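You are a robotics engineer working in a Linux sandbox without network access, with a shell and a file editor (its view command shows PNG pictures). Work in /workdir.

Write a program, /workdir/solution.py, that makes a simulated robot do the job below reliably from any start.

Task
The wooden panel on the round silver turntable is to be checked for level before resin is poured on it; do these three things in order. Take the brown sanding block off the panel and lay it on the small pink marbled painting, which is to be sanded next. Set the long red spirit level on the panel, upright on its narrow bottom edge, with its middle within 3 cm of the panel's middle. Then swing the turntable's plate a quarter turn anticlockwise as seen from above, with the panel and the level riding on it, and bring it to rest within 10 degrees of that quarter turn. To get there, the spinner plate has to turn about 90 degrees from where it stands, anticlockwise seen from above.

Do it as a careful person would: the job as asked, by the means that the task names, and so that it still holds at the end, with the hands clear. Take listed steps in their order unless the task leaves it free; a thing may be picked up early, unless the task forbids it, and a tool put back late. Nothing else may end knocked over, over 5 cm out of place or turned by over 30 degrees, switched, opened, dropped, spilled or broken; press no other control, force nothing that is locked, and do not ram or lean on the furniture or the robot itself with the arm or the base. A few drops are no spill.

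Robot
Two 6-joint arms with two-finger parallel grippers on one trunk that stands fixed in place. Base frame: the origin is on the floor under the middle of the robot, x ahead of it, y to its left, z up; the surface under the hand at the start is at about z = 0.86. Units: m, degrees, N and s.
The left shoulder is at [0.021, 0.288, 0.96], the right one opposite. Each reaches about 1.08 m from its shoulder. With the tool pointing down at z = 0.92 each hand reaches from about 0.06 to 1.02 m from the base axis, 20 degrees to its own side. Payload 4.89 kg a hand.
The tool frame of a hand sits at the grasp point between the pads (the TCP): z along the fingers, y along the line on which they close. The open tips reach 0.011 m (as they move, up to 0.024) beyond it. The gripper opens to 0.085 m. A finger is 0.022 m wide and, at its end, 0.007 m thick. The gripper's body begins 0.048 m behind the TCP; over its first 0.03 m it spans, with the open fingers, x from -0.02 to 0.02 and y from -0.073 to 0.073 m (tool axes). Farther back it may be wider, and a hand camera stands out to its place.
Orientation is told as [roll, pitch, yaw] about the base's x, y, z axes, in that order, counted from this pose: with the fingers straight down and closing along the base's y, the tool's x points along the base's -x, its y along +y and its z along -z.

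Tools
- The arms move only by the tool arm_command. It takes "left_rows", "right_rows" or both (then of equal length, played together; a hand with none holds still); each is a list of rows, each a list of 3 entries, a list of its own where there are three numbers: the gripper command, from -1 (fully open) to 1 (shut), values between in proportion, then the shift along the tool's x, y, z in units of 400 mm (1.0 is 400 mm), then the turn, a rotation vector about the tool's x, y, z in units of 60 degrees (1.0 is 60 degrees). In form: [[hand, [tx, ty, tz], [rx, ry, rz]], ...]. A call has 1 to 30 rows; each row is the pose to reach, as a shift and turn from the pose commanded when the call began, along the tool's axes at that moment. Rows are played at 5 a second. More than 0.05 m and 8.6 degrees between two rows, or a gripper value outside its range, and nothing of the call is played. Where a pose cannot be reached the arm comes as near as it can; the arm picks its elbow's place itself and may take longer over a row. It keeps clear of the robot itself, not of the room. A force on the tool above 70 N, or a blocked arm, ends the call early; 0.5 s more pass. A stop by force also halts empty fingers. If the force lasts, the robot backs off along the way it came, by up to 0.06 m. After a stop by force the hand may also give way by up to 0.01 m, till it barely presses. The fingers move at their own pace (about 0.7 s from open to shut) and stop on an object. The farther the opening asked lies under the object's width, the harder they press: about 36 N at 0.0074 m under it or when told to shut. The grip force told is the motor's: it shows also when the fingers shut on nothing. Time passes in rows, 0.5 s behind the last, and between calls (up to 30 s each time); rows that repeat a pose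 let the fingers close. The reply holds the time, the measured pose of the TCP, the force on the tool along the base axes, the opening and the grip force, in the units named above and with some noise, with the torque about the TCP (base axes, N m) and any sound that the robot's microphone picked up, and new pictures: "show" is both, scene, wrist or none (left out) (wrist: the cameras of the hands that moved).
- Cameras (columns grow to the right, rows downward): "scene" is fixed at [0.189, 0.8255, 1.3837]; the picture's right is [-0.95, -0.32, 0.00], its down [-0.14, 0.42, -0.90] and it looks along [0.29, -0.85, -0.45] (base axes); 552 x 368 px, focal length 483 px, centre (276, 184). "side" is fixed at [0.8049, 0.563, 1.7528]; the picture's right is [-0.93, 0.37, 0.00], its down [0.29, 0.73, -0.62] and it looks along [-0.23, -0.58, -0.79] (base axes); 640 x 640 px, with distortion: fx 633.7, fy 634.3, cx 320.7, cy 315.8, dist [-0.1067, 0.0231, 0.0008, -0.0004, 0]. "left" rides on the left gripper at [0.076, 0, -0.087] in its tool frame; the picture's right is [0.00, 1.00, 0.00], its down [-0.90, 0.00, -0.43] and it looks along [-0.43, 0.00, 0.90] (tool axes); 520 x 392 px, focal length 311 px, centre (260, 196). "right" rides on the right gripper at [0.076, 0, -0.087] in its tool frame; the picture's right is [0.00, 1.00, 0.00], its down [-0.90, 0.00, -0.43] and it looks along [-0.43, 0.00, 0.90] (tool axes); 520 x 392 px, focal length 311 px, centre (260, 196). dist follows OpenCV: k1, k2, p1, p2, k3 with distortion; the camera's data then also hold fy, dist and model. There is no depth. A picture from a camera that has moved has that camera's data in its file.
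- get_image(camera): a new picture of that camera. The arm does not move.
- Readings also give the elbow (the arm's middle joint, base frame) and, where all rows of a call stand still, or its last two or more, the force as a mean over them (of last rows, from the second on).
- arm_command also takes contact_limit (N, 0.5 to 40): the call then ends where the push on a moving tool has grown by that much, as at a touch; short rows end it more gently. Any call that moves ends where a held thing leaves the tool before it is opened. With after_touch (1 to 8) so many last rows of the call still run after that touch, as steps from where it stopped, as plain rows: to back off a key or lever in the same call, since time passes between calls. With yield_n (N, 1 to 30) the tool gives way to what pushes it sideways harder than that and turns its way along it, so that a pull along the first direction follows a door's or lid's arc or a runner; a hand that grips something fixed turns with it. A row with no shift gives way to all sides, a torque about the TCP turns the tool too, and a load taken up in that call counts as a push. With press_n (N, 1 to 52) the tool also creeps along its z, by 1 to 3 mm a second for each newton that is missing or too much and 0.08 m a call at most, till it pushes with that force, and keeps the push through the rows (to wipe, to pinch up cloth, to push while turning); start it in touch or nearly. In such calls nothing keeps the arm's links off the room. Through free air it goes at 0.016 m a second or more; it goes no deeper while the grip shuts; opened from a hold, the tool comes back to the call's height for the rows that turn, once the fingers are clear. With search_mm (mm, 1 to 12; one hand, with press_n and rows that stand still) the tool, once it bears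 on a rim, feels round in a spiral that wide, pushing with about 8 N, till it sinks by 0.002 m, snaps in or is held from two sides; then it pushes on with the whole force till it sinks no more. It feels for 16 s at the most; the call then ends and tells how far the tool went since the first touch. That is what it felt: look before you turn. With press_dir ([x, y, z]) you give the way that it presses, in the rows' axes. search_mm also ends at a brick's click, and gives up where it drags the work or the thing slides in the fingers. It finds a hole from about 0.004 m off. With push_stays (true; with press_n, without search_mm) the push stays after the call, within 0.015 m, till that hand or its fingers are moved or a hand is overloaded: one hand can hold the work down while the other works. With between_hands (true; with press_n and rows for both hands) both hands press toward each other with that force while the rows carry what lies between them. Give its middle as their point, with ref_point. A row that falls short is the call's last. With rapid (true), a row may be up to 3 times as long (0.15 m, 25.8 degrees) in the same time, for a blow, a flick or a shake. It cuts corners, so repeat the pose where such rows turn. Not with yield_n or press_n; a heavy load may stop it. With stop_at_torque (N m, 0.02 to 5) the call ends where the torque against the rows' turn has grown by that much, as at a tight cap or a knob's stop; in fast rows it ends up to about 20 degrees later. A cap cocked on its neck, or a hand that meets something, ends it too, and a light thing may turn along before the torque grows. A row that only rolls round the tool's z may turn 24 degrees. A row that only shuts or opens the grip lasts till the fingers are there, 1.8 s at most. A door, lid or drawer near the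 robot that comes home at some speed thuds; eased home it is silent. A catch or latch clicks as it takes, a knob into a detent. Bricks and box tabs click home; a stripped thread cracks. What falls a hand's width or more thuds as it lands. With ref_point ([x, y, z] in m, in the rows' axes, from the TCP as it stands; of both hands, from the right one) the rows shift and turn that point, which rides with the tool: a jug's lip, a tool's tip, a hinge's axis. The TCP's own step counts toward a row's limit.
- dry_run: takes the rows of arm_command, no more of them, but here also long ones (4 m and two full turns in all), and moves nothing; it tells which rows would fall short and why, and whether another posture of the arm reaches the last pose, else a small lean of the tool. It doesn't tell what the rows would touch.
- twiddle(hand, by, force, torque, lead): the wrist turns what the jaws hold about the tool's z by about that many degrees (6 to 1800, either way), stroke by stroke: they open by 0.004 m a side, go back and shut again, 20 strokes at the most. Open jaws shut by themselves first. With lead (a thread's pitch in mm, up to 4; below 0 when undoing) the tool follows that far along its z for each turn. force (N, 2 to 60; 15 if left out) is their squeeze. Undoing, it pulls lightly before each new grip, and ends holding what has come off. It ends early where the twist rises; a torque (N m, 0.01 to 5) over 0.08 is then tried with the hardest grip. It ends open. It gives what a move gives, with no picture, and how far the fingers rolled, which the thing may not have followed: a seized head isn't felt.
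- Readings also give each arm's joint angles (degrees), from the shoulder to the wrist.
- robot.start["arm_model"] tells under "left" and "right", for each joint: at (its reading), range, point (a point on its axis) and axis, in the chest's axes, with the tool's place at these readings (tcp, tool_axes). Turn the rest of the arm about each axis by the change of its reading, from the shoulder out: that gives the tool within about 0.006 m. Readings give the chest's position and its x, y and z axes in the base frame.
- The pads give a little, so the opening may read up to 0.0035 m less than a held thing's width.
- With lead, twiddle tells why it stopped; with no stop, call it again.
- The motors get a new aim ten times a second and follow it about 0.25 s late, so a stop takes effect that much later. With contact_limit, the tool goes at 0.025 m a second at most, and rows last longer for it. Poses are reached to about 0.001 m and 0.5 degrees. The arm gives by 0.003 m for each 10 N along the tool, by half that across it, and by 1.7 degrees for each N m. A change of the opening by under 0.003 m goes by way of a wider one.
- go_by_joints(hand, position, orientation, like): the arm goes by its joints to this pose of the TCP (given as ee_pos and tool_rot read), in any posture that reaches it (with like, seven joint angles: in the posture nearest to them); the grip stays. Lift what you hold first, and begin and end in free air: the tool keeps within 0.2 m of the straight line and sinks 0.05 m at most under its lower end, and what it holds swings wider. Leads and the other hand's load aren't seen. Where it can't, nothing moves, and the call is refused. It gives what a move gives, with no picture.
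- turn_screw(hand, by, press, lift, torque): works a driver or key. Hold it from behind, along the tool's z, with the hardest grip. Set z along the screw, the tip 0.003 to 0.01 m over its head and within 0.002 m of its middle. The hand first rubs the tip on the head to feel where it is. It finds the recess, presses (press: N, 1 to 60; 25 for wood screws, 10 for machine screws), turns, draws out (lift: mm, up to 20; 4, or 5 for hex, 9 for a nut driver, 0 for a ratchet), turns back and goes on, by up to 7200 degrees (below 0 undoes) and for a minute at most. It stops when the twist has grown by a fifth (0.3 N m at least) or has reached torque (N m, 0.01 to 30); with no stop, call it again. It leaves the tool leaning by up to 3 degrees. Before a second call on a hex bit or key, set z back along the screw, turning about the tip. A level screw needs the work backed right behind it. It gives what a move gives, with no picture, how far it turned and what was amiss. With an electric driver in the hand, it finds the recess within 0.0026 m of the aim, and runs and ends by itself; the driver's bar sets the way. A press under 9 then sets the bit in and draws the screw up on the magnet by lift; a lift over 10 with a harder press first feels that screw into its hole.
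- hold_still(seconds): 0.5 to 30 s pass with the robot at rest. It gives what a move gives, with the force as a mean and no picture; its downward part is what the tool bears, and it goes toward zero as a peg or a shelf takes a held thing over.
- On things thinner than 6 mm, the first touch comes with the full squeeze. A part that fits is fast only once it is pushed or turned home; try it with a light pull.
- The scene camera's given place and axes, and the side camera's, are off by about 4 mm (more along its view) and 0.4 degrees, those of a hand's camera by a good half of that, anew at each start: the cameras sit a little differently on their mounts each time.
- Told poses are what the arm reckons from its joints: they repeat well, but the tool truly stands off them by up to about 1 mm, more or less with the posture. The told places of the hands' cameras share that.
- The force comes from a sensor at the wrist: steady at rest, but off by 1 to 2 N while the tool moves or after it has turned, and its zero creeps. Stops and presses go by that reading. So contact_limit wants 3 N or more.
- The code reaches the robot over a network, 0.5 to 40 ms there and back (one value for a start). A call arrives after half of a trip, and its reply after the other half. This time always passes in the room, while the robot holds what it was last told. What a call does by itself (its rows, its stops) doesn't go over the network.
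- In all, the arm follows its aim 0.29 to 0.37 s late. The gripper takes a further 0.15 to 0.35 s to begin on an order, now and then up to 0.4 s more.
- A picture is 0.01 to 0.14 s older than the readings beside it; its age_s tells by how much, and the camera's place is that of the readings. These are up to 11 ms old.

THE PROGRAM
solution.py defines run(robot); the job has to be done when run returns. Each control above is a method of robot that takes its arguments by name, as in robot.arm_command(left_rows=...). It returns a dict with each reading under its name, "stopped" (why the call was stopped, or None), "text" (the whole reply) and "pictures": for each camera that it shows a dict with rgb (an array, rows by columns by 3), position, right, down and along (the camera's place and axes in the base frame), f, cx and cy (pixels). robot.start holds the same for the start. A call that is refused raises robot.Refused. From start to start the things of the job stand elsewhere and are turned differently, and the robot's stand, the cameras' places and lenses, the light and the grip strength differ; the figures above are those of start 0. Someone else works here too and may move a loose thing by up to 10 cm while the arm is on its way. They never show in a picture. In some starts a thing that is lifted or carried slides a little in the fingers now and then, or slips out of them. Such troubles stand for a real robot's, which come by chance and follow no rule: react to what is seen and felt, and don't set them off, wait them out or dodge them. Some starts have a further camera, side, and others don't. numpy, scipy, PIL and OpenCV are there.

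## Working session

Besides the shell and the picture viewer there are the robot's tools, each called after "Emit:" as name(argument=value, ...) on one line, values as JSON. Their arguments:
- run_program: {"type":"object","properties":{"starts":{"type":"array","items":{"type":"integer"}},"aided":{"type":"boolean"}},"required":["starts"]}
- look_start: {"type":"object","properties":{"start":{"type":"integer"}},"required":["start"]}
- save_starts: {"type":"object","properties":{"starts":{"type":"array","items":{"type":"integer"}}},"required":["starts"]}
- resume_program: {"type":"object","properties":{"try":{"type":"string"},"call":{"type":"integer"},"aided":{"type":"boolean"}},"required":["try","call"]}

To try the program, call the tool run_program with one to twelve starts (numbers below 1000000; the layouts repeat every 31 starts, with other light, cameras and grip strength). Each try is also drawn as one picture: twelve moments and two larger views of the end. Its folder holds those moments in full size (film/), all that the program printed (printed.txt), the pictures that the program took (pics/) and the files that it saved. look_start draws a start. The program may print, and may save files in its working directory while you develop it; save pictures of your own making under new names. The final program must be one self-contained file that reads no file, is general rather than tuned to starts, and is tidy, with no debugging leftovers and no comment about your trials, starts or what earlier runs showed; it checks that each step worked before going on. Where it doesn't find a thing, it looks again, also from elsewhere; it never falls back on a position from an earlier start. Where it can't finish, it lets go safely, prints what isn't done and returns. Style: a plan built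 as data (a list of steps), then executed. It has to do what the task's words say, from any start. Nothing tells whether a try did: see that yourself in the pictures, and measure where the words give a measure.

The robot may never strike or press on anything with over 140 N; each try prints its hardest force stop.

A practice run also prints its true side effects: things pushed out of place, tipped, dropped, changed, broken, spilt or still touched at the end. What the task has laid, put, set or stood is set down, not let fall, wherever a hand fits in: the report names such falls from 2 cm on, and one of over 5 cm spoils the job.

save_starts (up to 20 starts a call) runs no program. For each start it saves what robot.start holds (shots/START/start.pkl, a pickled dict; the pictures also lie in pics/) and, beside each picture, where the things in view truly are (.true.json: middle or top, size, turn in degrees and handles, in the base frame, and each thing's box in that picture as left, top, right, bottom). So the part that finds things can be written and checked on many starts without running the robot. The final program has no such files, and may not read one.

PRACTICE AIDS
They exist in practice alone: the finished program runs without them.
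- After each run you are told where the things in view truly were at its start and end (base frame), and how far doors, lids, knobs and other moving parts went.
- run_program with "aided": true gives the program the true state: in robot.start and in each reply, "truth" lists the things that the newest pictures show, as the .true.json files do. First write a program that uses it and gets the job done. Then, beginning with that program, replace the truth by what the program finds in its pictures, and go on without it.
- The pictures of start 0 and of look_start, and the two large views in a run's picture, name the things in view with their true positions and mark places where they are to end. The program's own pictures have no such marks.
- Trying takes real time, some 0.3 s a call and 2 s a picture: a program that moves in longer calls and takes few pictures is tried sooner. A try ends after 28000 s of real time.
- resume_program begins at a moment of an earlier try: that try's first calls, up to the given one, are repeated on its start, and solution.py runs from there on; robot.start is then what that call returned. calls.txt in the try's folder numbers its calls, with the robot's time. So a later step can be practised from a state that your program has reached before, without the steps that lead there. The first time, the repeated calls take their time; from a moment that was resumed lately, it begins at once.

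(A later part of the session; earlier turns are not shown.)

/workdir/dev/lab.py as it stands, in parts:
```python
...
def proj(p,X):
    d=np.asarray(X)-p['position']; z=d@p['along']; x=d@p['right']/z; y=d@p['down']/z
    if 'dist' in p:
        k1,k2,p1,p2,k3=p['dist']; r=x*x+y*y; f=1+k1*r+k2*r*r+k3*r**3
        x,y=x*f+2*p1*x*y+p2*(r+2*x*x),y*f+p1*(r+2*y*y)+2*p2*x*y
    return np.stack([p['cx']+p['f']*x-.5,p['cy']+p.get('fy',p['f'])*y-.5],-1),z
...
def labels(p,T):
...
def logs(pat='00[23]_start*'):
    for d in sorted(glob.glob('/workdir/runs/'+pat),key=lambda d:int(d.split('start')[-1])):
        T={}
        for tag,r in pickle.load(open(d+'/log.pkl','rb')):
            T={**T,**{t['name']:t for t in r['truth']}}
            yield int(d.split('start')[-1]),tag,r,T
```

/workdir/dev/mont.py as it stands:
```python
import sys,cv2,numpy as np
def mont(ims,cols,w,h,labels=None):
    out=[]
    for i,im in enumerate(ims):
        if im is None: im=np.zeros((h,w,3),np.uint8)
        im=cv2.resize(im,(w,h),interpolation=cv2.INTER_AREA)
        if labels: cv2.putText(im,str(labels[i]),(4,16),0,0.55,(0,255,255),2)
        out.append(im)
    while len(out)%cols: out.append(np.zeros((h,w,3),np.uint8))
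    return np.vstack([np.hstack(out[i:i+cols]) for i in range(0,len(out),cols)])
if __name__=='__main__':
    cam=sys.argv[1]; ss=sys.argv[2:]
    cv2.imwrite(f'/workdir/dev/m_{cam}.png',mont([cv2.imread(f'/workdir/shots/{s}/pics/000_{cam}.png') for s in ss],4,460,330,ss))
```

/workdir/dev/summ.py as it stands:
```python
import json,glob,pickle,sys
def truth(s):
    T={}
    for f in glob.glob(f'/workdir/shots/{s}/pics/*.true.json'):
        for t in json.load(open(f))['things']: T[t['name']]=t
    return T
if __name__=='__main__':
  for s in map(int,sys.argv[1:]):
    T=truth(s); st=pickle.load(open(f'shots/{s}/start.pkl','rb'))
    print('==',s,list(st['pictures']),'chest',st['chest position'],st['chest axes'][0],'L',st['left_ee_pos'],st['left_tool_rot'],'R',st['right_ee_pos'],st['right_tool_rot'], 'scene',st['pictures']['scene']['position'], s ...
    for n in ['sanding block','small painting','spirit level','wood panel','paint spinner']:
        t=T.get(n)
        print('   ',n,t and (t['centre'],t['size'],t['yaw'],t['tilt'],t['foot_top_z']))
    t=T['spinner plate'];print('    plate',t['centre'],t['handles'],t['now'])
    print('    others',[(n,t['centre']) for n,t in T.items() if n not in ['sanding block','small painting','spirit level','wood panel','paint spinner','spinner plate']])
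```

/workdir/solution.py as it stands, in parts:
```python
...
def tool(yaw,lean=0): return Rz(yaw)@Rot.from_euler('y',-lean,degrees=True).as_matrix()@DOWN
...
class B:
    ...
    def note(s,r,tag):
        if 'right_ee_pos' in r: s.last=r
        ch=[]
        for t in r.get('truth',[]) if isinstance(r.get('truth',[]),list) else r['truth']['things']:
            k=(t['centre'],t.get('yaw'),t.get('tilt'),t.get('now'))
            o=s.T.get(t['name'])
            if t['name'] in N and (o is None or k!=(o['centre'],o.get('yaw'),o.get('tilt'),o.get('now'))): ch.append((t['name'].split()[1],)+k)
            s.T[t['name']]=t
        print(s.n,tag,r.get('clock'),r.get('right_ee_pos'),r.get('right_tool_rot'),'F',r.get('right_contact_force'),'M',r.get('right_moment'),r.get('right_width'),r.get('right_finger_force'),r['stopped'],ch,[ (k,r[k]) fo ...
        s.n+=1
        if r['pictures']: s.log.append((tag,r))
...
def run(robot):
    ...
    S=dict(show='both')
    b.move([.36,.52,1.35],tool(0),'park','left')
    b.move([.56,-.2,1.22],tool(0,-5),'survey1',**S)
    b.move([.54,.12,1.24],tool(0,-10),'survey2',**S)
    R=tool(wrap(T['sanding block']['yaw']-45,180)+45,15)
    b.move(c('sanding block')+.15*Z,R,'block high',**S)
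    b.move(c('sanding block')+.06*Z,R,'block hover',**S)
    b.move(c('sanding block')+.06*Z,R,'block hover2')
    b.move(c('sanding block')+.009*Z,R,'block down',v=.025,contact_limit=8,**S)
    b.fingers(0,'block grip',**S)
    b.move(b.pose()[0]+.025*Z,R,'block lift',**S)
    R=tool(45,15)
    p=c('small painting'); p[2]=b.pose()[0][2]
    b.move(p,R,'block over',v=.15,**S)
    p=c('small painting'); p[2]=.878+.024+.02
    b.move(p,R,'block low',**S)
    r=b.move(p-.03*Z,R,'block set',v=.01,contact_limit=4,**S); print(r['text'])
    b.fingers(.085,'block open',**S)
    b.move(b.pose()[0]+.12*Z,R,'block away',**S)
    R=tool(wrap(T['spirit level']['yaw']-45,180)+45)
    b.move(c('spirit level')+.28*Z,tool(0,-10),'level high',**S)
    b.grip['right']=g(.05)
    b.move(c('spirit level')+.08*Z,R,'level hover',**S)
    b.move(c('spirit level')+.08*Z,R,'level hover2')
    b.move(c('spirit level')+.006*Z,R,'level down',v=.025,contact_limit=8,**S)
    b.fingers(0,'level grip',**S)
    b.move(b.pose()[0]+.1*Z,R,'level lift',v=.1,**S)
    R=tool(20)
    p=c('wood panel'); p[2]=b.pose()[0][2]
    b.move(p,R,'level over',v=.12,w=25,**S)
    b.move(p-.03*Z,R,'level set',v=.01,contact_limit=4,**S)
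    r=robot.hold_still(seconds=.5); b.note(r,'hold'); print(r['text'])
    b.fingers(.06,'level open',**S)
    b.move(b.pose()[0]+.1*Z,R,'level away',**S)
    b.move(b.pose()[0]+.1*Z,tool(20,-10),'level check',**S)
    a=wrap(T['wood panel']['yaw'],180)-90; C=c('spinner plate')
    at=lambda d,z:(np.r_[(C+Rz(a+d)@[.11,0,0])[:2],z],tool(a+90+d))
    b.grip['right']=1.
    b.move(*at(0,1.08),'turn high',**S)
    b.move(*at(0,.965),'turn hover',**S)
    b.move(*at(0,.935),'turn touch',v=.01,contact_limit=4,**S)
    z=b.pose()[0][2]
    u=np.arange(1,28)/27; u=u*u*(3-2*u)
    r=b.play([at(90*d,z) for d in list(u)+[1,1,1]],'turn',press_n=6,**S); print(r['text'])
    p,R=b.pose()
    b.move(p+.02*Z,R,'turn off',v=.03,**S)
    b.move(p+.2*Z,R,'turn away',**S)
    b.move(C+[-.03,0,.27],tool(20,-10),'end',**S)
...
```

View /workdir/dev/z.png

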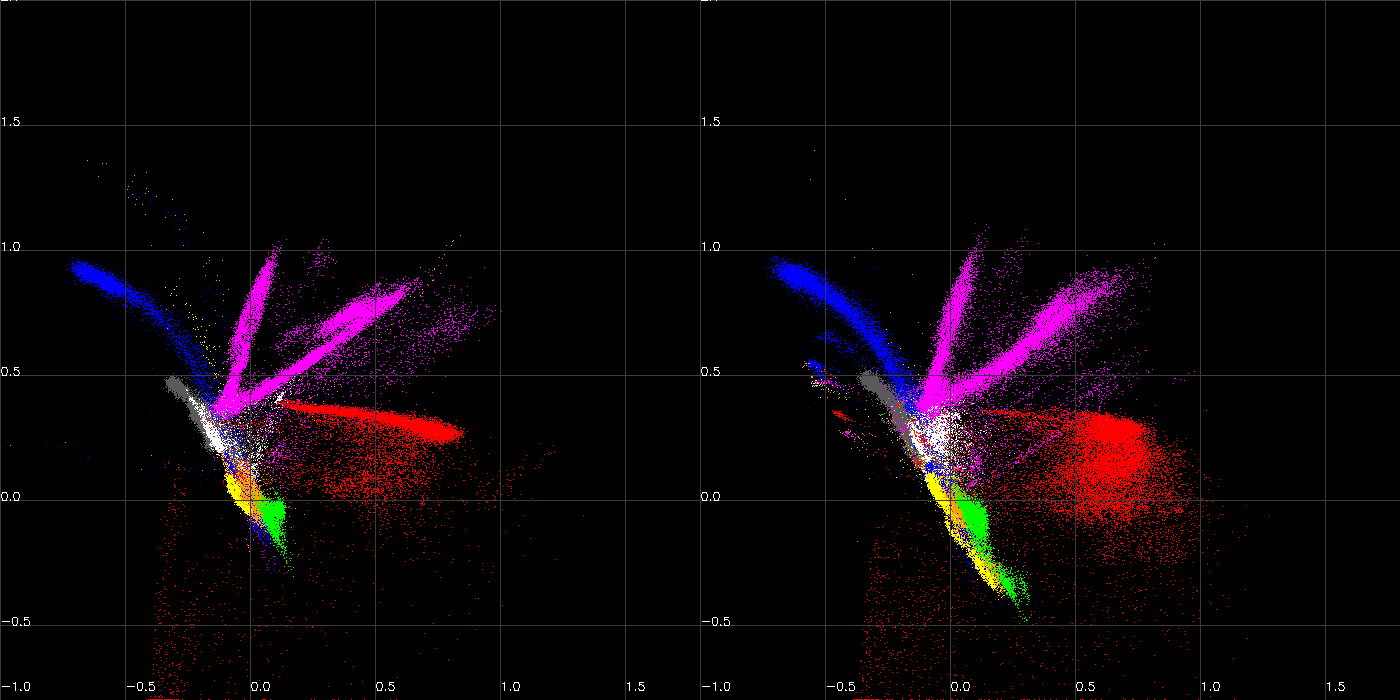

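```bash
cd /workdir; python3 dev/summ.py 31 32 34 | grep -v others | cut -c1-220; cat > dev/rect.py <<'E'
from lab import *
def rect(p,c,z,hx,hy,res):
    x,y=np.meshgrid(np.arange(-hx,hx,res),np.arange(-hy,hy,res),indexing='ij')
    uv,_=proj(p,np.stack([x+c[0],y+c[1],x*0+z],-1))
    return cv2.remap(p['rgb'],uv.astype(np.float32),None,cv2.INTER_CUBIC)[...,::-1].copy()
o=[]
for s,tag,r,T in logs('003_start8'):
    p=r['pictures']['right']
    if tag=='survey1':
        im=rect(p,T['spinner plate']['centre'],.86,.3,.5,.001)[:600,:1000]
        for k in (.25,-.25): cv2.line(im,(0,int(300+k*1000)),(300,int(300+k*1000)),(0,255,0))
        for k in (-.4,-.45): cv2.line(im,(int(500+k*1000),100),(int(500+k*1000),300),(0,255,0))
        o.append(im)
    if tag=='level high':
        im=rect(p,T['spirit level']['centre'],.912,.03,.25,.0005)[:,:1000]
        for k in (.225,.215,.02,-.02,-.215,-.225): cv2.line(im,(int(500+k*2000),0),(int(500+k*2000),35),(0,255,0))
        o.append(im)
    if tag=='level check':
        p=r['pictures']['scene'];t=T['spirit level'];a=np.radians(t['yaw'])
        z,x=np.meshgrid(np.arange(.04,-.04,-.0005),np.arange(-.25,.25,.0005),indexing='ij')
        uv,_=proj(p,np.stack([x*np.cos(a)+.011*np.sin(a),x*np.sin(a)-.011*np.cos(a),z],-1)+t['centre'])
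        o.append(cv2.remap(p['rgb'],uv.astype(np.float32),None,cv2.INTER_CUBIC)[:,:1000,::-1])
cv2.imwrite('/workdir/dev/z2.png',np.vstack(o))
E
python3 dev/rect.py
```

```text
== 31 ['scene', 'right', 'left', 'side'] chest [-0.0, 0.0001, 0.96] [1.0, 0.0, 0.0] L [0.5265, 0.1928, 1.1181] [0.0, -0.1, 0.1] R [0.5596, -0.3171, 1.1781] [0.0, 0.0, 0.0] scene [0.551  0.9004 1.3638] 311.4
    sanding block ([0.7, -0.24, 0.957], [0.11, 0.062, 0.03], -90.0, 0, [0.942, 0.972])
    small painting ([0.673, 0.072, 0.869], [0.2, 0.2, 0.018], -15.0, 0, [0.86, 0.878])
    spirit level ([0.479, 0.169, 0.886], [0.45, 0.022, 0.052], -90.0, 0, [0.86, 0.912])
    wood panel ([0.7, -0.24, 0.933], [0.2, 0.15, 0.018], -160.0, 0, [0.924, 0.942])
    paint spinner ([0.7, -0.24, 0.885], [0.18, 0.18, 0.05], -160.0, 0, [0.86, 0.91])
    plate [0.7, -0.24, 0.918] [[0.655, -0.116, 0.918]] 0.0
== 32 ['scene', 'right', 'left', 'side'] chest [0.0, -0.0001, 0.96] [1.0, -0.0002, 0.0] L [0.5114, 0.2284, 1.1096] [-0.1, 0.1, 0.0] R [0.5266, -0.1926, 1.1076] [0.0, -0.1, -0.1] scene [0.0937 0.8816 1.3391] 311.4
    sanding block ([0.6, -0.14, 0.957], [0.11, 0.062, 0.03], -90.0, 0, [0.942, 0.972])
    small painting ([0.697, 0.188, 0.869], [0.2, 0.2, 0.018], -76.0, 0, [0.86, 0.878])
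    spirit level ([0.462, 0.307, 0.886], [0.45, 0.022, 0.052], -90.0, 0, [0.86, 0.912])
    wood panel ([0.6, -0.14, 0.933], [0.2, 0.15, 0.018], -160.0, 0, [0.924, 0.942])
    paint spinner ([0.6, -0.14, 0.885], [0.18, 0.18, 0.05], -160.0, 0, [0.86, 0.91])
    plate [0.6, -0.14, 0.918] [[0.555, -0.016, 0.918]] 0.0
== 34 ['scene', 'right', 'left', 'side'] chest [0.0, -0.0001, 0.9598] [1.0, -0.0002, 0.0] L [0.5703, 0.254, 1.1032] [0.0, 0.0, 0.0] R [0.4795, -0.2903, 1.2078] [0.1, 0.0, 0.1] scene [0.8184 0.8328 1.1733] 311.4
    sanding block ([0.7, -0.24, 0.957], [0.11, 0.062, 0.03], -90.0, 0, [0.942, 0.972])
    small painting ([0.794, 0.131, 0.869], [0.2, 0.2, 0.018], -178.0, 0, [0.86, 0.878])
    spirit level ([0.518, 0.115, 0.886], [0.45, 0.022, 0.052], -90.0, 0, [0.86, 0.912])
    wood panel ([0.7, -0.24, 0.933], [0.2, 0.15, 0.018], -160.0, 0, [0.924, 0.942])
    paint spinner ([0.7, -0.24, 0.885], [0.18, 0.18, 0.05], -160.0, 0, [0.86, 0.91])
    plate [0.7, -0.24, 0.918] [[0.655, -0.116, 0.918]] 0.0Traceback (most recent call last):
  File "/workdir/dev/rect.py", line 8, in <module>
    p=r['pictures']['right']
      ~~~~~~~~~~~~~^^^^^^^^^
KeyError: 'right'
```

View /workdir/dev/z2.png

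```text
The path /workdir/dev/z2.png does not exist. Please provide a valid path.
```

```bash
cd /workdir; sed -i "s/p=r\['pictures'\]\['right'\]/p=r['pictures'].get('right')/" dev/rect.py; python3 dev/rect.py
```

```text
(no output)
```

View /workdir/dev/z2.png

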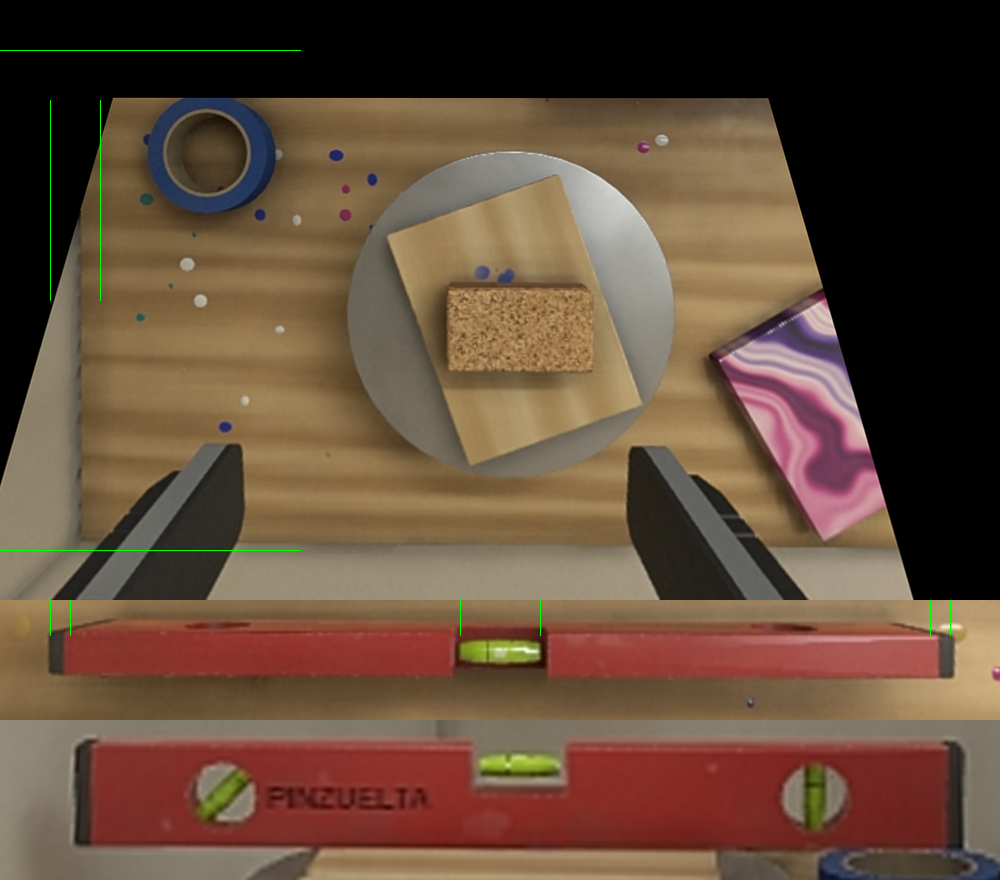

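```bash
cd /workdir; cat > dev/ev.py <<'E'
from lab import *
from mont import mont
def uv(p,s=.7):
    rgb=cv2.GaussianBlur(p['rgb'].astype(np.float32),(0,0),s)+4
    return np.log(rgb[...,0]/rgb[...,1]),np.log(rgb[...,2]/rgb[...,1])
o=[];ref={}
for s,tag,r,T in logs():
    p=r['pictures'].get('right')
    if p is None: continue
    u,v=uv(p); L=labels(p,T); L[235:]=0
    e=lambda i:cv2.erode((L==i).astype(np.uint8),np.ones((7,7)))>0
    if tag=='start':
        w=(v<-.22)&(u>.1)&(u<.45); ref[s]=np.median(u[w]),np.median(v[w]); print('\n',s,end=' ')
    u-=ref[s][0];v-=ref[s][1]; m=u+.55*v
    g=np.log(p['rgb'].astype(np.float32).mean(2)+8)
    tex=np.sqrt(np.maximum(cv2.cornerMinEigenVal(cv2.GaussianBlur(g,(0,0),.6),5,ksize=3),0))
    if tag in('survey1','block hover','level high','end'):
        f=lambda a,i:np.median(a[e(i)]) if e(i).sum()>20 else np.nan
        print(tag[:7],'v %.2f m %.3f'%(f(v,1),f(m,1)),end=' ')
        if tag in('survey1','block hover'): print('mP %.3f mB %.3f tex %.3f %.3f'%(f(m,6),f(m,7),f(tex,6),f(tex,7)),end='|')
    if (s,tag) in[(3,'survey1'),(6,'block hover'),(9,'level high')]:
        G=lambda a,lo,hi:cv2.cvtColor((np.clip((a-lo)/(hi-lo),0,1)*255).astype(np.uint8),cv2.COLOR_GRAY2BGR)
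        o+=[p['rgb'][...,::-1].copy(),G(v,0,.3),G(m,-.05,.1),G(tex,0,.06)]
cv2.imwrite('/workdir/dev/z.png',mont(o,4,390,294))
E
python3 dev/ev.py
```

```text
 0 survey1 v 0.02 m 0.007 mP -0.013 mB 0.110 tex 0.009 0.026|block h v 0.02 m 0.022 mP 0.006 mB 0.040 tex 0.008 0.053|level h v 0.01 m 0.007 end v 0.03 m 0.019 
 1 survey1 v 0.02 m 0.006 mP -0.028 mB 0.022 tex 0.011 0.092|block h v 0.01 m 0.007 mP -0.009 mB 0.030 tex 0.008 0.072|level h v 0.00 m -0.002 end v 0.03 m 0.009 
 2 survey1 v -0.00 m 0.005 mP -0.031 mB 0.020 tex 0.006 0.064|block h v -0.03 m -0.009 mP -0.013 mB 0.028 tex 0.005 0.061|level h v -0.01 m 0.006 end v 0.02 m 0.006 
 3 survey1 v 0.01 m -0.002 mP -0.036 mB 0.082 tex 0.006 0.017|block h v 0.00 m 0.006 mP -0.013 mB 0.030 tex 0.004 0.060|level h v -0.01 m -0.000 end v 0.02 m 0.001 
 4 survey1 v 0.00 m 0.011 mP -0.021 mB 0.024 tex 0.005 0.059|block h v -0.01 m -0.002 mP 0.001 mB 0.032 tex 0.003 0.060|level h v 0.00 m 0.011 end v 0.03 m 0.014 
 5 survey1 v 0.01 m 0.003 mP -0.027 mB 0.023 tex 0.006 0.077|block h v 0.00 m 0.008 mP -0.006 mB 0.031 tex 0.005 0.067|level h v -0.01 m -0.003 end v 0.03 m 0.008 
 6 survey1 v 0.02 m 0.008 mP -0.029 mB 0.021 tex 0.008 0.106|block h v -0.02 m 0.001 mP -0.010 mB 0.029 tex 0.006 0.078|level h v 0.00 m 0.005 end v 0.03 m 0.008 
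 7 survey1 v 0.02 m 0.002 mP -0.036 mB 0.020 tex 0.008 0.066|block h v -0.01 m -0.007 mP -0.015 mB 0.027 tex 0.007 0.063|level h v 0.00 m 0.001 end v 0.03 m 0.003 
 8 survey1 v 0.04 m 0.008 mP -0.025 mB 0.024 tex 0.006 0.066|block h v 0.01 m -0.001 mP -0.005 mB 0.034 tex 0.005 0.060|level h v 0.01 m 0.006 end v 0.05 m 0.010 
 9 survey1 v -0.01 m 0.014 mP -0.025 mB 0.026 tex 0.005 0.059|block h v -0.01 m 0.015 mP -0.002 mB 0.035 tex 0.004 0.059|level h v -0.03 m 0.013 end v 0.01 m 0.017 
 10 survey1 v 0.01 m 0.011 mP -0.016 mB 0.027 tex 0.006 0.036|block h v -0.02 m -0.005 mP 0.002 mB 0.034 tex 0.006 0.045|level h v 0.01 m 0.012 end v 0.03 m 0.014 
 11 survey1 v -0.02 m 0.010 mP -0.031 mB 0.021 tex 0.006 0.055|block h v -0.02 m -0.000 mP -0.011 mB 0.030 tex 0.004 0.054|level h v -0.03 m 0.012 end v -0.02 m 0.010 
 12 survey1 v 0.02 m 0.010 mP -0.020 mB 0.028 tex 0.006 0.044|block h v 0.02 m 0.011 mP 0.000 mB 0.033 tex 0.005 0.051|level h v -0.00 m 0.006 end v 0.04 m 0.014 
```

View /workdir/dev/z.png

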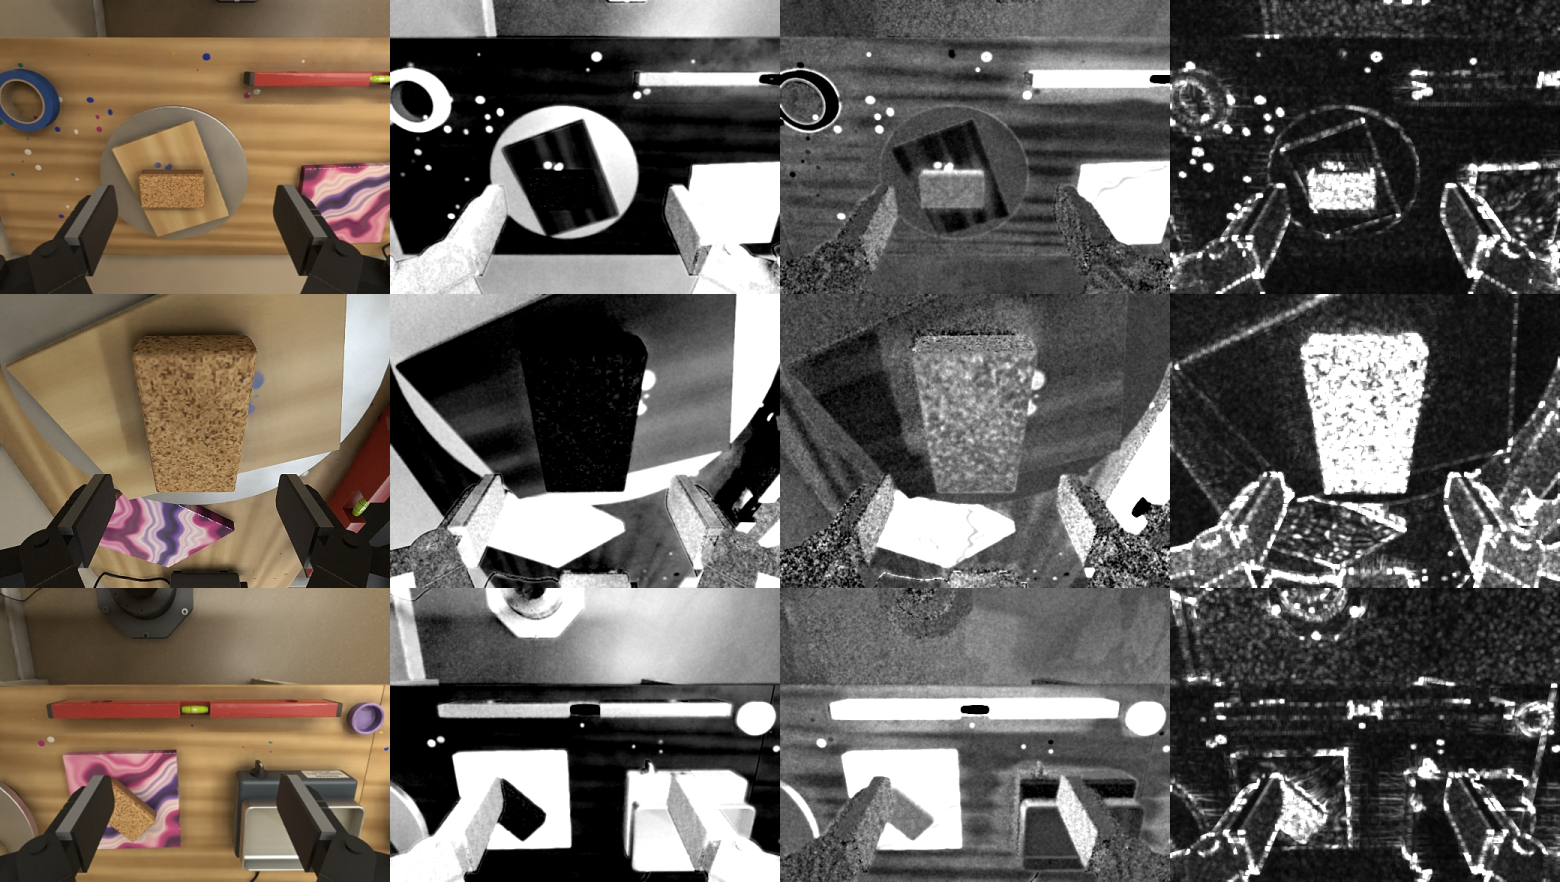

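```bash
cd /workdir; mkdir -p src; cp solution.py dev/exp1.py; cat > src/a_see.py <<'E'
"""Lay the sanding block on the painting, stand the level on the panel, swing the plate a quarter turn.

Things are found by fitting the outlines of their shapes to pictures of the hand cameras.
The right hand does the work; the left one only helps to right a level that has toppled.
The plan is the list PLAN at the end of the file. Units: m, degrees, N, s.
"""
import itertools
from collections import namedtuple

import cv2
import numpy as np
from scipy.spatial.transform import Rotation

# ---------------------------------------------------------------- geometry

X, Y, Z = np.eye(3)


def turn(axis, degrees):
    return Rotation.from_rotvec(np.multiply(axis, degrees), degrees=True).as_matrix()


def wrap(angle, period=360.0, middle=0.0):
    """The angle that equals this one up to whole periods and lies nearest to middle."""
    return (angle - middle + period / 2) % period - period / 2 + middle


def bearing(vector):
    return float(np.degrees(np.arctan2(vector[1], vector[0])))


def across(a, b):
    """Horizontal distance between two points."""
    return float(np.hypot(a[0] - b[0], a[1] - b[1]))


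class Pose:
    """A place p and axes R (as columns)."""

    def __init__(self, p, R=np.eye(3)):
        self.p = np.array(p, float)
        self.R = np.array(R, float)

    def __matmul__(self, other):
        return Pose(self.p + self.R @ other.p, self.R @ other.R)

    def inverse(self):
        return Pose(-self.R.T @ self.p, self.R.T)

    def apply(self, points):
        return points @ self.R.T + self.p

    def shifted(self, shift):
        return Pose(self.p + shift, self.R)

    def at_height(self, z):
        return Pose([self.p[0], self.p[1], z], self.R)

    def distance(self, other):
        return float(np.linalg.norm(self.p - other.p))

    def angle(self, other):
        return float(np.degrees(Rotation.from_matrix(self.R.T @ other.R).magnitude()))

    @property
    def yaw(self):
        return bearing(self.R[:, 0])

    @property
    def tilt(self):
        return float(np.degrees(np.arccos(np.clip(self.R[2, 2], -1, 1))))


def box(size, middle=(0, 0, 0)):
    """Points on the long edges of a box."""
    return np.array(list(itertools.product(np.linspace(-0.5, 0.5, 21), (-0.5, 0.5), (-0.5, 0.5)))) * size + middle


def disc(size):
    """Points on the two rims of a disc."""
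    angles = np.radians(np.arange(0, 360, 5))
    return np.array([[np.cos(a), np.sin(a), z] for a in angles for z in (-1, 1)]) * size / 2


# ---------------------------------------------------------------- the things

BENCH_Z = 0.86
TURNTABLE_HEIGHT = 0.064


class Thing:
    """A rigid thing: x is its length, y its width, z its height.

    parts: convex shapes, each with the look that tells it from its surroundings; the first is the body.
    rests: heights above the bench at which its underside can lie flat.
    """

    def __init__(self, name, size, parts, rests, yaws, carried=False):
        self.name = name
        self.size = np.array(size)
        self.parts = parts
        self.rests = rests
        self.yaws = yaws
        self.carried = carried

    def reach_down(self, R):
        """How far its lowest corner lies under its middle when it has these axes."""
        return float(np.abs(R[2]) @ self.size / 2)


PLATE_SIZE = (0.28, 0.28, 0.012)
PANEL_SIZE = (0.2, 0.15, 0.018)
PAINTING_SIZE = (0.2, 0.2, 0.018)
BLOCK_SIZE = (0.11, 0.062, 0.03)
SURFACES = (0.0, PAINTING_SIZE[2], TURNTABLE_HEIGHT, TURNTABLE_HEIGHT + PANEL_SIZE[2])

PLATE = Thing("plate", PLATE_SIZE, [("silver", disc(PLATE_SIZE))], [TURNTABLE_HEIGHT - PLATE_SIZE[2]], [0])
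PANEL = Thing("panel", PANEL_SIZE, [("wood", box(PANEL_SIZE))], [TURNTABLE_HEIGHT], range(0, 180, 6))
PAINTING = Thing("painting", PAINTING_SIZE, [("pink", box(PAINTING_SIZE))], [0.0], range(0, 90, 6))
BLOCK = Thing("sanding block", BLOCK_SIZE, [("cork", box(BLOCK_SIZE))], SURFACES, range(0, 180, 10), carried=True)
LEVEL = Thing("spirit level", (0.45, 0.022, 0.052),
              [("red", box((0.437, 0.022, 0.052))), ("vial", box((0.04, 0.01, 0.005), (0, 0, 0.015)))],
              SURFACES, range(0, 180, 3), carried=True)

# ---------------------------------------------------------------- seeing

FLAT = (0, 1, 2, 5)             # freedoms of a fit: shifts along x, y, z, then turns about them
PINCHED = (0, 1, 2, 4)
FREE = (0, 1, 2, 3, 4, 5)
GOOD_FIT = 0.6                  # share of the visible outline that has to lie on an edge

Fit = namedtuple("Fit", "pose score")


def tip_reach(opening):
    """How far the finger tips stand beyond the TCP at this opening."""
    return 0.024 - 0.013 * (max(opening, 0.0) / 0.085) ** 2.6


def ramp(values, low, high):
    return np.clip((values - low) / (high - low), 0, 1)


def chroma(rgb):
    """Redness and blueness against green, free of brightness."""
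    logs = np.log(cv2.GaussianBlur(rgb.astype(np.float32), (0, 0), 0.7) + 4)
    return logs[..., 0] - logs[..., 1], logs[..., 2] - logs[..., 1]


def wood_chroma(rgb):
    """The colour of the bench, against which a camera's colour cast is taken out."""
    red, blue = chroma(rgb)
    wood = (blue < -0.12) & (red > 0.08) & (red < 0.45)
    if wood.mean() < 0.05:
        return 0.24, -0.4
    wood &= blue < np.percentile(blue[wood], 15) + 0.12
    return float(np.median(red[wood])), float(np.median(blue[wood]))


class View:
    """A picture of a hand camera, as maps from 0 to 1 of each look; NaN where the fingers hide the scene."""

    def __init__(self, picture, wood, tool, opening):
        self.origin = np.array(picture["position"])
        self.axes = np.array([picture["right"], picture["down"], picture["along"]])
        self.focal = picture["f"]
        self.centre = np.array([picture["cx"], picture["cy"]]) - 0.5
        hidden = self.fingers(picture["rgb"].shape[:2], tool, opening)
        self.maps = {name: np.where(hidden, np.nan, values).astype(np.float32)
                     for name, values in self.looks(picture["rgb"], wood).items()}

    @staticmethod
    def looks(rgb, wood):
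        red, blue = chroma(rgb)
        red, blue = red - wood[0], blue - wood[1]
        magenta = red + 0.55 * blue
        woody = ramp(blue, 0.2, 0.08)
        scarlet = ramp(red, 0.12, 0.42) * ramp(blue, 0.5, 0.42)
        green = ramp(magenta, -0.15, -0.35) * ramp(blue, 0.3, 0.2)
        shade = cv2.GaussianBlur(np.log(rgb.astype(np.float32).mean(axis=2) + 8), (0, 0), 0.6)
        speckle = np.sqrt(np.maximum(cv2.cornerMinEigenVal(shade, 5), 0))
        speckle = cv2.morphologyEx(speckle, cv2.MORPH_CLOSE, np.ones((5, 5), np.uint8))
        speckle = cv2.erode(speckle, np.ones((5, 5), np.uint8))
        grain = float(np.median(speckle))
        cork = np.maximum(ramp(speckle, grain + 0.008, grain + 0.028), ramp(magenta, 0.04, 0.07))
        return {"wood": woody * (1 - scarlet),
                "silver": (1 - woody) * ramp(np.abs(magenta), 0.11, 0.06),
                "pink": ramp(magenta, 0.04, 0.09) * ramp(blue, 0.15, 0.33) * (1 - scarlet),
                "cork": cork * woody * ramp(np.abs(red), 0.3, 0.2),
                "red": np.minimum(scarlet + green, 1),
                "vial": green}

    def fingers(self, shape, tool, opening):
        """Mask of the hand's own fingers."""
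        half, tip = opening / 2, tip_reach(opening)
        sections = [(0.012, half, half + 0.008, tip), (0.014, half, half + 0.022, tip - 0.036),
                    (0.02, half - 0.004, half + 0.03, tip - 0.04), (0.02, 0.0, 0.075, -0.055)]
        mask = np.zeros(shape, np.uint8)
        for side, pair in itertools.product((-1, 1), zip(sections, sections[1:])):
            points = [[x, side * y, z] for wide, inner, outer, z in pair for x in (-wide, wide) for y in (inner, outer)]
            pixels, _ = self.project(tool.apply(np.array(points)))
            cv2.fillConvexPoly(mask, cv2.convexHull(pixels.astype(np.int32)), 1)
        return cv2.dilate(mask, np.ones((9, 9), np.uint8)) > 0

    def project(self, points):
        """Pixels and depths of points."""
        local = (points - self.origin) @ self.axes.T
        return self.centre + self.focal * local[..., :2] / np.maximum(local[..., 2:], 0.005), local[..., 2]

    def sample(self, look, pixels):
        return cv2.remap(self.maps[look], pixels.astype(np.float32), None, cv2.INTER_LINEAR,
                         borderMode=cv2.BORDER_CONSTANT, borderValue=np.nan)

    def outline(self, points, pose):
        """Spots on the outline of a convex shape, in its own frame, and the outward normals in the picture."""
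        pixels, depth = self.project(pose.apply(points))
        points, pixels = points[depth > 0.02], pixels[depth > 0.02]
        if len(points) < 4:
            return np.zeros((0, 3)), np.zeros((0, 2))
        hull = cv2.convexHull(pixels.astype(np.float32), returnPoints=False).ravel()
        hull = np.append(hull, hull[0])
        run = np.append(0, np.cumsum(np.linalg.norm(np.diff(points[hull], axis=0), axis=1)))
        stations = np.arange(0.0015, run[-1], 0.003)
        spots = np.stack([np.interp(stations, run, column) for column in points[hull].T], axis=1)
        sides = np.diff(pixels[hull], axis=0)[np.searchsorted(run, stations) - 1]
        normals = sides[:, ::-1] * (1, -1) / (np.linalg.norm(sides, axis=1, keepdims=True) + 1e-9)
        return spots, normals

    def edges(self, part, pose, span):
        """For the visible spots of a part's outline: how many pixels farther out its edge is, and how clear."""
        look, points = part
        spots, normals = self.outline(points, pose)
        if not len(spots):
            return spots, normals, np.zeros(0), np.zeros(0)
        pixels, _ = self.project(pose.apply(spots))
        ruler = np.arange(-span - 3, span + 4)
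        profile = self.sample(look, pixels[:, None] + ruler[None, :, None] * normals[:, None])
        windows = np.lib.stride_tricks.sliding_window_view(profile, 7, axis=1)
        drop = windows @ np.array([0.25, 0.35, 0.4, 0, -0.4, -0.35, -0.25])
        seen = ~np.isnan(drop[:, span])
        drop, ruler = np.nan_to_num(drop[seen]), ruler[3:-3]
        best = np.argmax(drop * (1 - 0.3 * np.abs(ruler) / span), axis=1)
        peak = drop[np.arange(len(drop)), best]
        near = np.maximum(drop - 0.6 * peak[:, None], 1e-9) * (np.abs(ruler - ruler[best, None]) <= 2)
        return spots[seen], normals[seen], near @ ruler / near.sum(axis=1), ramp(peak, 0.2, 0.45)


def spot(thing, views, underside):
    """Rough pose of a thing that lies flat at this height, or None where the views show nothing like it."""
    cell = 0.005
    x, y = np.meshgrid(np.arange(0.15, 1.1, cell), np.arange(-0.8, 0.8, cell))
    plane = np.stack([x, y, np.full_like(x, underside + thing.size[2] * 0.75)], axis=-1)
    look, points = thing.parts[0]
    layers = np.array([view.sample(look, view.project(plane)[0]) for view in views]) - 0.5
    chart = (np.nansum(layers, axis=0) / np.maximum((~np.isnan(layers)).sum(axis=0), 1)).astype(np.float32)
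    half = int(np.linalg.norm(points, axis=1).max() / cell) + 7
    best = Fit(None, 0.4)
    for yaw in thing.yaws:
        shape = np.zeros((2 * half + 1,) * 2, np.uint8)
        corners = (points @ turn(Z, yaw).T)[:, :2] / cell + half
        cv2.fillConvexPoly(shape, cv2.convexHull(np.round(corners * 16).astype(np.int32)), 1, shift=4)
        inward = cv2.distanceTransform(shape, cv2.DIST_L2, 3)
        outward = cv2.distanceTransform(1 - shape, cv2.DIST_L2, 3)
        inside, outside = (inward > 1) & (inward < 5), (outward > 2) & (outward < 6)
        scores = np.minimum(cv2.filter2D(chart, -1, inside / inside.sum(), borderType=cv2.BORDER_CONSTANT),
                            cv2.filter2D(-chart, -1, outside / outside.sum(), borderType=cv2.BORDER_CONSTANT)) * 2
        at = np.unravel_index(np.argmax(scores), scores.shape)
        if scores[at] > best.score:
            best = Fit(Pose([x[at], y[at], underside + thing.size[2] / 2], turn(Z, yaw)), scores[at])
    return best.pose


def agreement(parts, pose, views):
    """Share of the parts' visible outlines that lies on edges in the views."""
    found = [view.edges(part, pose, 5)[2:] for view in views for part in parts]
    offset, weight = (np.concatenate(column) for column in zip(*found))
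    slack = 1.2 + 0.0006 * views[0].focal / np.linalg.norm(pose.p - views[0].origin)
    return float(np.sum(weight * np.exp(-0.5 * (offset / slack) ** 2)) / max(len(offset), 30))


def refine(thing, pose, views, freedoms, spans=(16, 12, 8, 6, 4, 4)):
    """Move a pose, along and about its own axes, till its outline lies on the edges in the views."""
    units = np.eye(6)[list(freedoms)] * [0.001, 0.001, 0.001, 0.5, 0.5, 0.5]

    def nudged(by):
        return pose @ Pose(by[:3], turn(by[3:], 1))

    for span in spans:
        nudges = [nudged(unit) for unit in units]
        found = []
        for view, part in itertools.product(views, thing.parts):
            spots, normals, offset, weight = view.edges(part, pose, span)
            pixels = view.project(pose.apply(spots))[0]
            slopes = [np.sum((view.project(other.apply(spots))[0] - pixels) * normals, axis=1) for other in nudges]
            found.append((np.transpose(slopes), offset, weight))
        slopes, offset, weight = (np.concatenate(column) for column in zip(*found))
        step = np.zeros(len(units))
        for scale in (span, span / 2, span / 4):
            weighted = slopes.T * weight / (1 + ((offset - slopes @ step) / scale) ** 2)
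            step = np.linalg.solve(weighted @ slopes + 0.05 * np.eye(len(units)), weighted @ offset)
        pose = nudged(np.clip(step, -25, 25) @ units)
    return Fit(pose, agreement(thing.parts, pose, views))


def best_of(fits):
    return max(fits, key=lambda fit: fit.score, default=Fit(None, 0.0))


def measure(thing, views, bench):
    """The pose that best explains views from several places: flat on a surface, or else tumbled."""
    guesses = [guess for rest in thing.rests if (guess := spot(thing, views, bench + rest))]
    flat = best_of(refine(thing, guess, views, FLAT) for guess in guesses)
    if not thing.carried or not guesses:
        return flat
    starts = [flat.pose]
    if flat.score < 0.85:
        tumbles = [turn(Y, pitch) @ turn(X, roll) for roll in (0, 90, -90) for pitch in (0, 12, -12)]
        if thing is BLOCK:
            tumbles = tumbles[:6] + [turn(Y, pitch) for pitch in (40, -40, 90)]
        starts += [guess @ Pose(np.zeros(3), tumble) for guess in guesses for tumble in tumbles]
    tumbled = best_of(refine(thing, start, views, FREE, (24, 20, 16, 12, 8, 6, 4, 4)) for start in starts)
    return tumbled if tumbled.score > flat.score + 0.06 and tumbled.pose.tilt > 2 else flat
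E
cat > dev/t1.py <<'E'
import sys,time; sys.path.insert(0,'/workdir/src')
from lab import *
from a_see import *
import a_see, collections
from mont import mont
DOWN=np.diag([-1.,1,-1])
NM={PLATE:'spinner plate',PANEL:'wood panel',PAINTING:'small painting',BLOCK:'sanding block',LEVEL:'spirit level'}
def mk(r,wood,h='right'):
    v=View(r['pictures'][h],wood,Pose(r[h+'_ee_pos'],Rotation.from_euler('xyz',r[h+'_tool_rot'],degrees=True).as_matrix()@DOWN),r[h+'_width']); v.rgb=r['pictures'][h]['rgb']; return v
def tp(T,th): t=T[NM[th]]; return Pose(t['centre'],turn(Z,t.get('yaw',0)))
def draw(v,th,pose,ev=True):
    m=v.maps[th.parts[0][0]]
    im=v.rgb[...,::-1].astype(np.float32)
    if ev: im=im*.5+np.nan_to_num(m)[...,None]*127
    im[np.isnan(m),0]+=100; im=np.ascontiguousarray(np.clip(im,0,255).astype(np.uint8))
    if pose is not None:
      for part in th.parts:
        s,n,o,w=v.edges(part,pose,5); px=v.project(pose.apply(s))[0]
        for p,oo,ww in zip(px,o,w): cv2.circle(im,tuple(np.round(p).astype(int).tolist()),1,(0,255,0) if ww>.5 and abs(oo)<2 else (0,0,255),-1)
    return im
if __name__=='__main__':
  E=collections.defaultdict(list); ims=[];lb=[]
  for s,tag,r,T in logs():
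    if 'right' not in r['pictures']: continue
    if tag=='start': wood=wood_chroma(r['pictures']['right']['rgb']); V={}
    v=V[tag]=mk(r,wood)
    jobs={'survey1':[(PLATE,['start']),(PANEL,['start']),(BLOCK,['start'])],'survey2':[(PAINTING,['survey1'])],'level high':[(LEVEL,['survey2'])],'end':[(LEVEL,[]),(PANEL,[]),(PLATE,[])]}.get(tag,[])
    near={'block hover':[BLOCK],'block down':[BLOCK],'block grip':[BLOCK],'block lift':[BLOCK],'block over':[BLOCK,PAINTING],'block set':[BLOCK],'level hover':[LEVEL],'level down':[LEVEL],'level grip':[LEVEL],'level lift':[LEVEL],'level over':[LEVEL,PANEL],'turn hover':[PLATE,PANEL]}.get(tag,[])
    for th,o in jobs+[(t,None) for t in near]:
        t0=time.time(); q=tp(T,th)
        f=measure(th,[v]+[V[k] for k in o],.86) if o is not None else refine(th,q.shifted([.003,-.003,0]),[v],FLAT if th not in(BLOCK,LEVEL) or 'hover' in tag or 'down' in tag else PINCHED)
        if f.pose is None: print('none',s,tag,th.name); continue
        e=q.inverse()@f.pose
        E[tag,th.name].append(list(e.p*1000)+[wrap(e.yaw,90)*(th is not PLATE),e.tilt,f.score,time.time()-t0])
        if s==int(sys.argv[1]) and (th in(BLOCK,LEVEL) or 'over' in tag): ims.append(draw(v,th,f.pose)); lb.append(tag+' %.2f'%f.score)
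  np.set_printoptions(precision=1,suppress=True,linewidth=200)
  for k,e in E.items():
    e=np.array(e); print(k,'med',np.median(e[:,:5],0),'max',np.abs(e[:,:5]).max(0),'score %.2f %.2f t %.2f'%(e[:,5].min(),np.median(e[:,5]),e[:,6].mean()))
  cv2.imwrite('/workdir/dev/z.png',mont(ims[:16],4,390,294,lb))
E
python3 dev/t1.py 10
```

```text
none 0 end panel
none 1 end panel
none 2 end panel
none 3 end spirit level
none 3 end panel
none 6 end panel
none 7 end panel
none 10 end panel
none 11 end spirit level
('survey1', 'plate') med [ 1.   0.4 -0.2  0.   0. ] max [4.8 3.4 4.3 0.  0. ] score 0.86 0.95 t 0.03
('survey1', 'panel') med [-2.5  1.5 -1.7 -0.1  0. ] max [5.4 4.  5.  0.2 0. ] score 0.91 0.95 t 0.25
('survey1', 'sanding block') med [ 0.1  2.9 -5.   0.1  0. ] max [ 3.4  8.8 10.8  0.4  9.4] score 0.82 0.86 t 0.72
('survey2', 'painting') med [0.8 0.4 2.8 0.1 0. ] max [ 4.2  3.7 10.4  1.   0. ] score 0.74 0.88 t 0.11
('block hover', 'sanding block') med [-3.8  0.1 -3.6 -0.1  0. ] max [6.4 2.7 7.3 0.5 0. ] score 0.85 0.92 t 0.01
('block down', 'sanding block') med [-4.5  0.3 -3.2 -0.2  0. ] max [7.4 2.9 6.5 0.5 0. ] score 0.76 0.83 t 0.01
('block grip', 'sanding block') med [-4.8  0.3 -3.2  0.   0.3] max [7.6 7.7 6.6 0.  5.3] score 0.57 0.72 t 0.01
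('block lift', 'sanding block') med [-4.9  0.4 -3.7  0.   0.2] max [7.3 7.7 7.  0.  5. ] score 0.32 0.72 t 0.01
('block over', 'sanding block') med [-4.6  0.3 -4.6  0.   0.9] max [9.4 5.7 8.5 0.  4.5] score 0.67 0.76 t 0.01
('block over', 'painting') med [-0.6  0.6  0.4  0.1  0. ] max [3.5 4.8 2.7 0.6 0. ] score 0.53 0.59 t 0.01
('block set', 'sanding block') med [-4.6  0.  -4.7  0.   0.7] max [8.9 6.5 8.7 0.  6.7] score 0.61 0.78 t 0.01
('level high', 'spirit level') med [-0.8  0.9 -0.7 -0.1  0. ] max [3.3 5.  7.5 0.3 0. ] score 0.74 0.87 t 2.19
('level hover', 'spirit level') med [-2.6  0.5 -0.4 -0.1  0. ] max [5.9 2.3 4.3 0.2 0. ] score 0.79 0.83 t 0.01
('level down', 'spirit level') med [-9.7  0.3 -1.7  0.1  0. ] max [11.6  2.6  4.4  0.7  0. ] score 0.62 0.73 t 0.01
('level grip', 'spirit level') med [-6.   0.9 -2.   0.   0.7] max [12.6  2.8 24.2  0.   5. ] score 0.15 0.97 t 0.01
('level lift', 'spirit level') med [-7.7  0.3 -4.7  0.   2.5] max [18.5  2.8 17.   0.  14.2] score 0.40 0.98 t 0.01
('level over', 'spirit level') med [-7.2  1.3 -3.   0.   2.4] max [11.6  4.5 26.6  0.   3.6] score 0.00 0.93 t 0.01
('level over', 'panel') med [-1.8  0.9 -0.8  0.1  0. ] max [9.6 3.3 5.1 0.3 0. ] score 0.91 0.99 t 0.01
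('turn hover', 'plate') med [0.1 0.5 0.8 0.  0. ] max [3.3 2.4 3.4 0.  0. ] score 0.99 0.99 t 0.01
('turn hover', 'panel') med [-1.8  0.1  1.   0.4  0. ] max [1.9 3.  1.8 0.7 0. ] score 0.87 0.94 t 0.01
('end', 'spirit level') med [-0.4  1.9 -3.2  0.   0. ] max [3.7 4.8 6.7 0.5 2.4] score 0.86 0.91 t 1.84
('end', 'plate') med [ 0.1  1.  -0.1  0.   0. ] max [4.1 4.1 3.7 0.  0. ] score 0.82 0.85 t 0.02
('end', 'panel') med [ 1.6  2.1 -0.6 -0.4  0. ] max [4.7 4.  6.5 0.9 0. ] score 0.81 0.82 t 0.30
```

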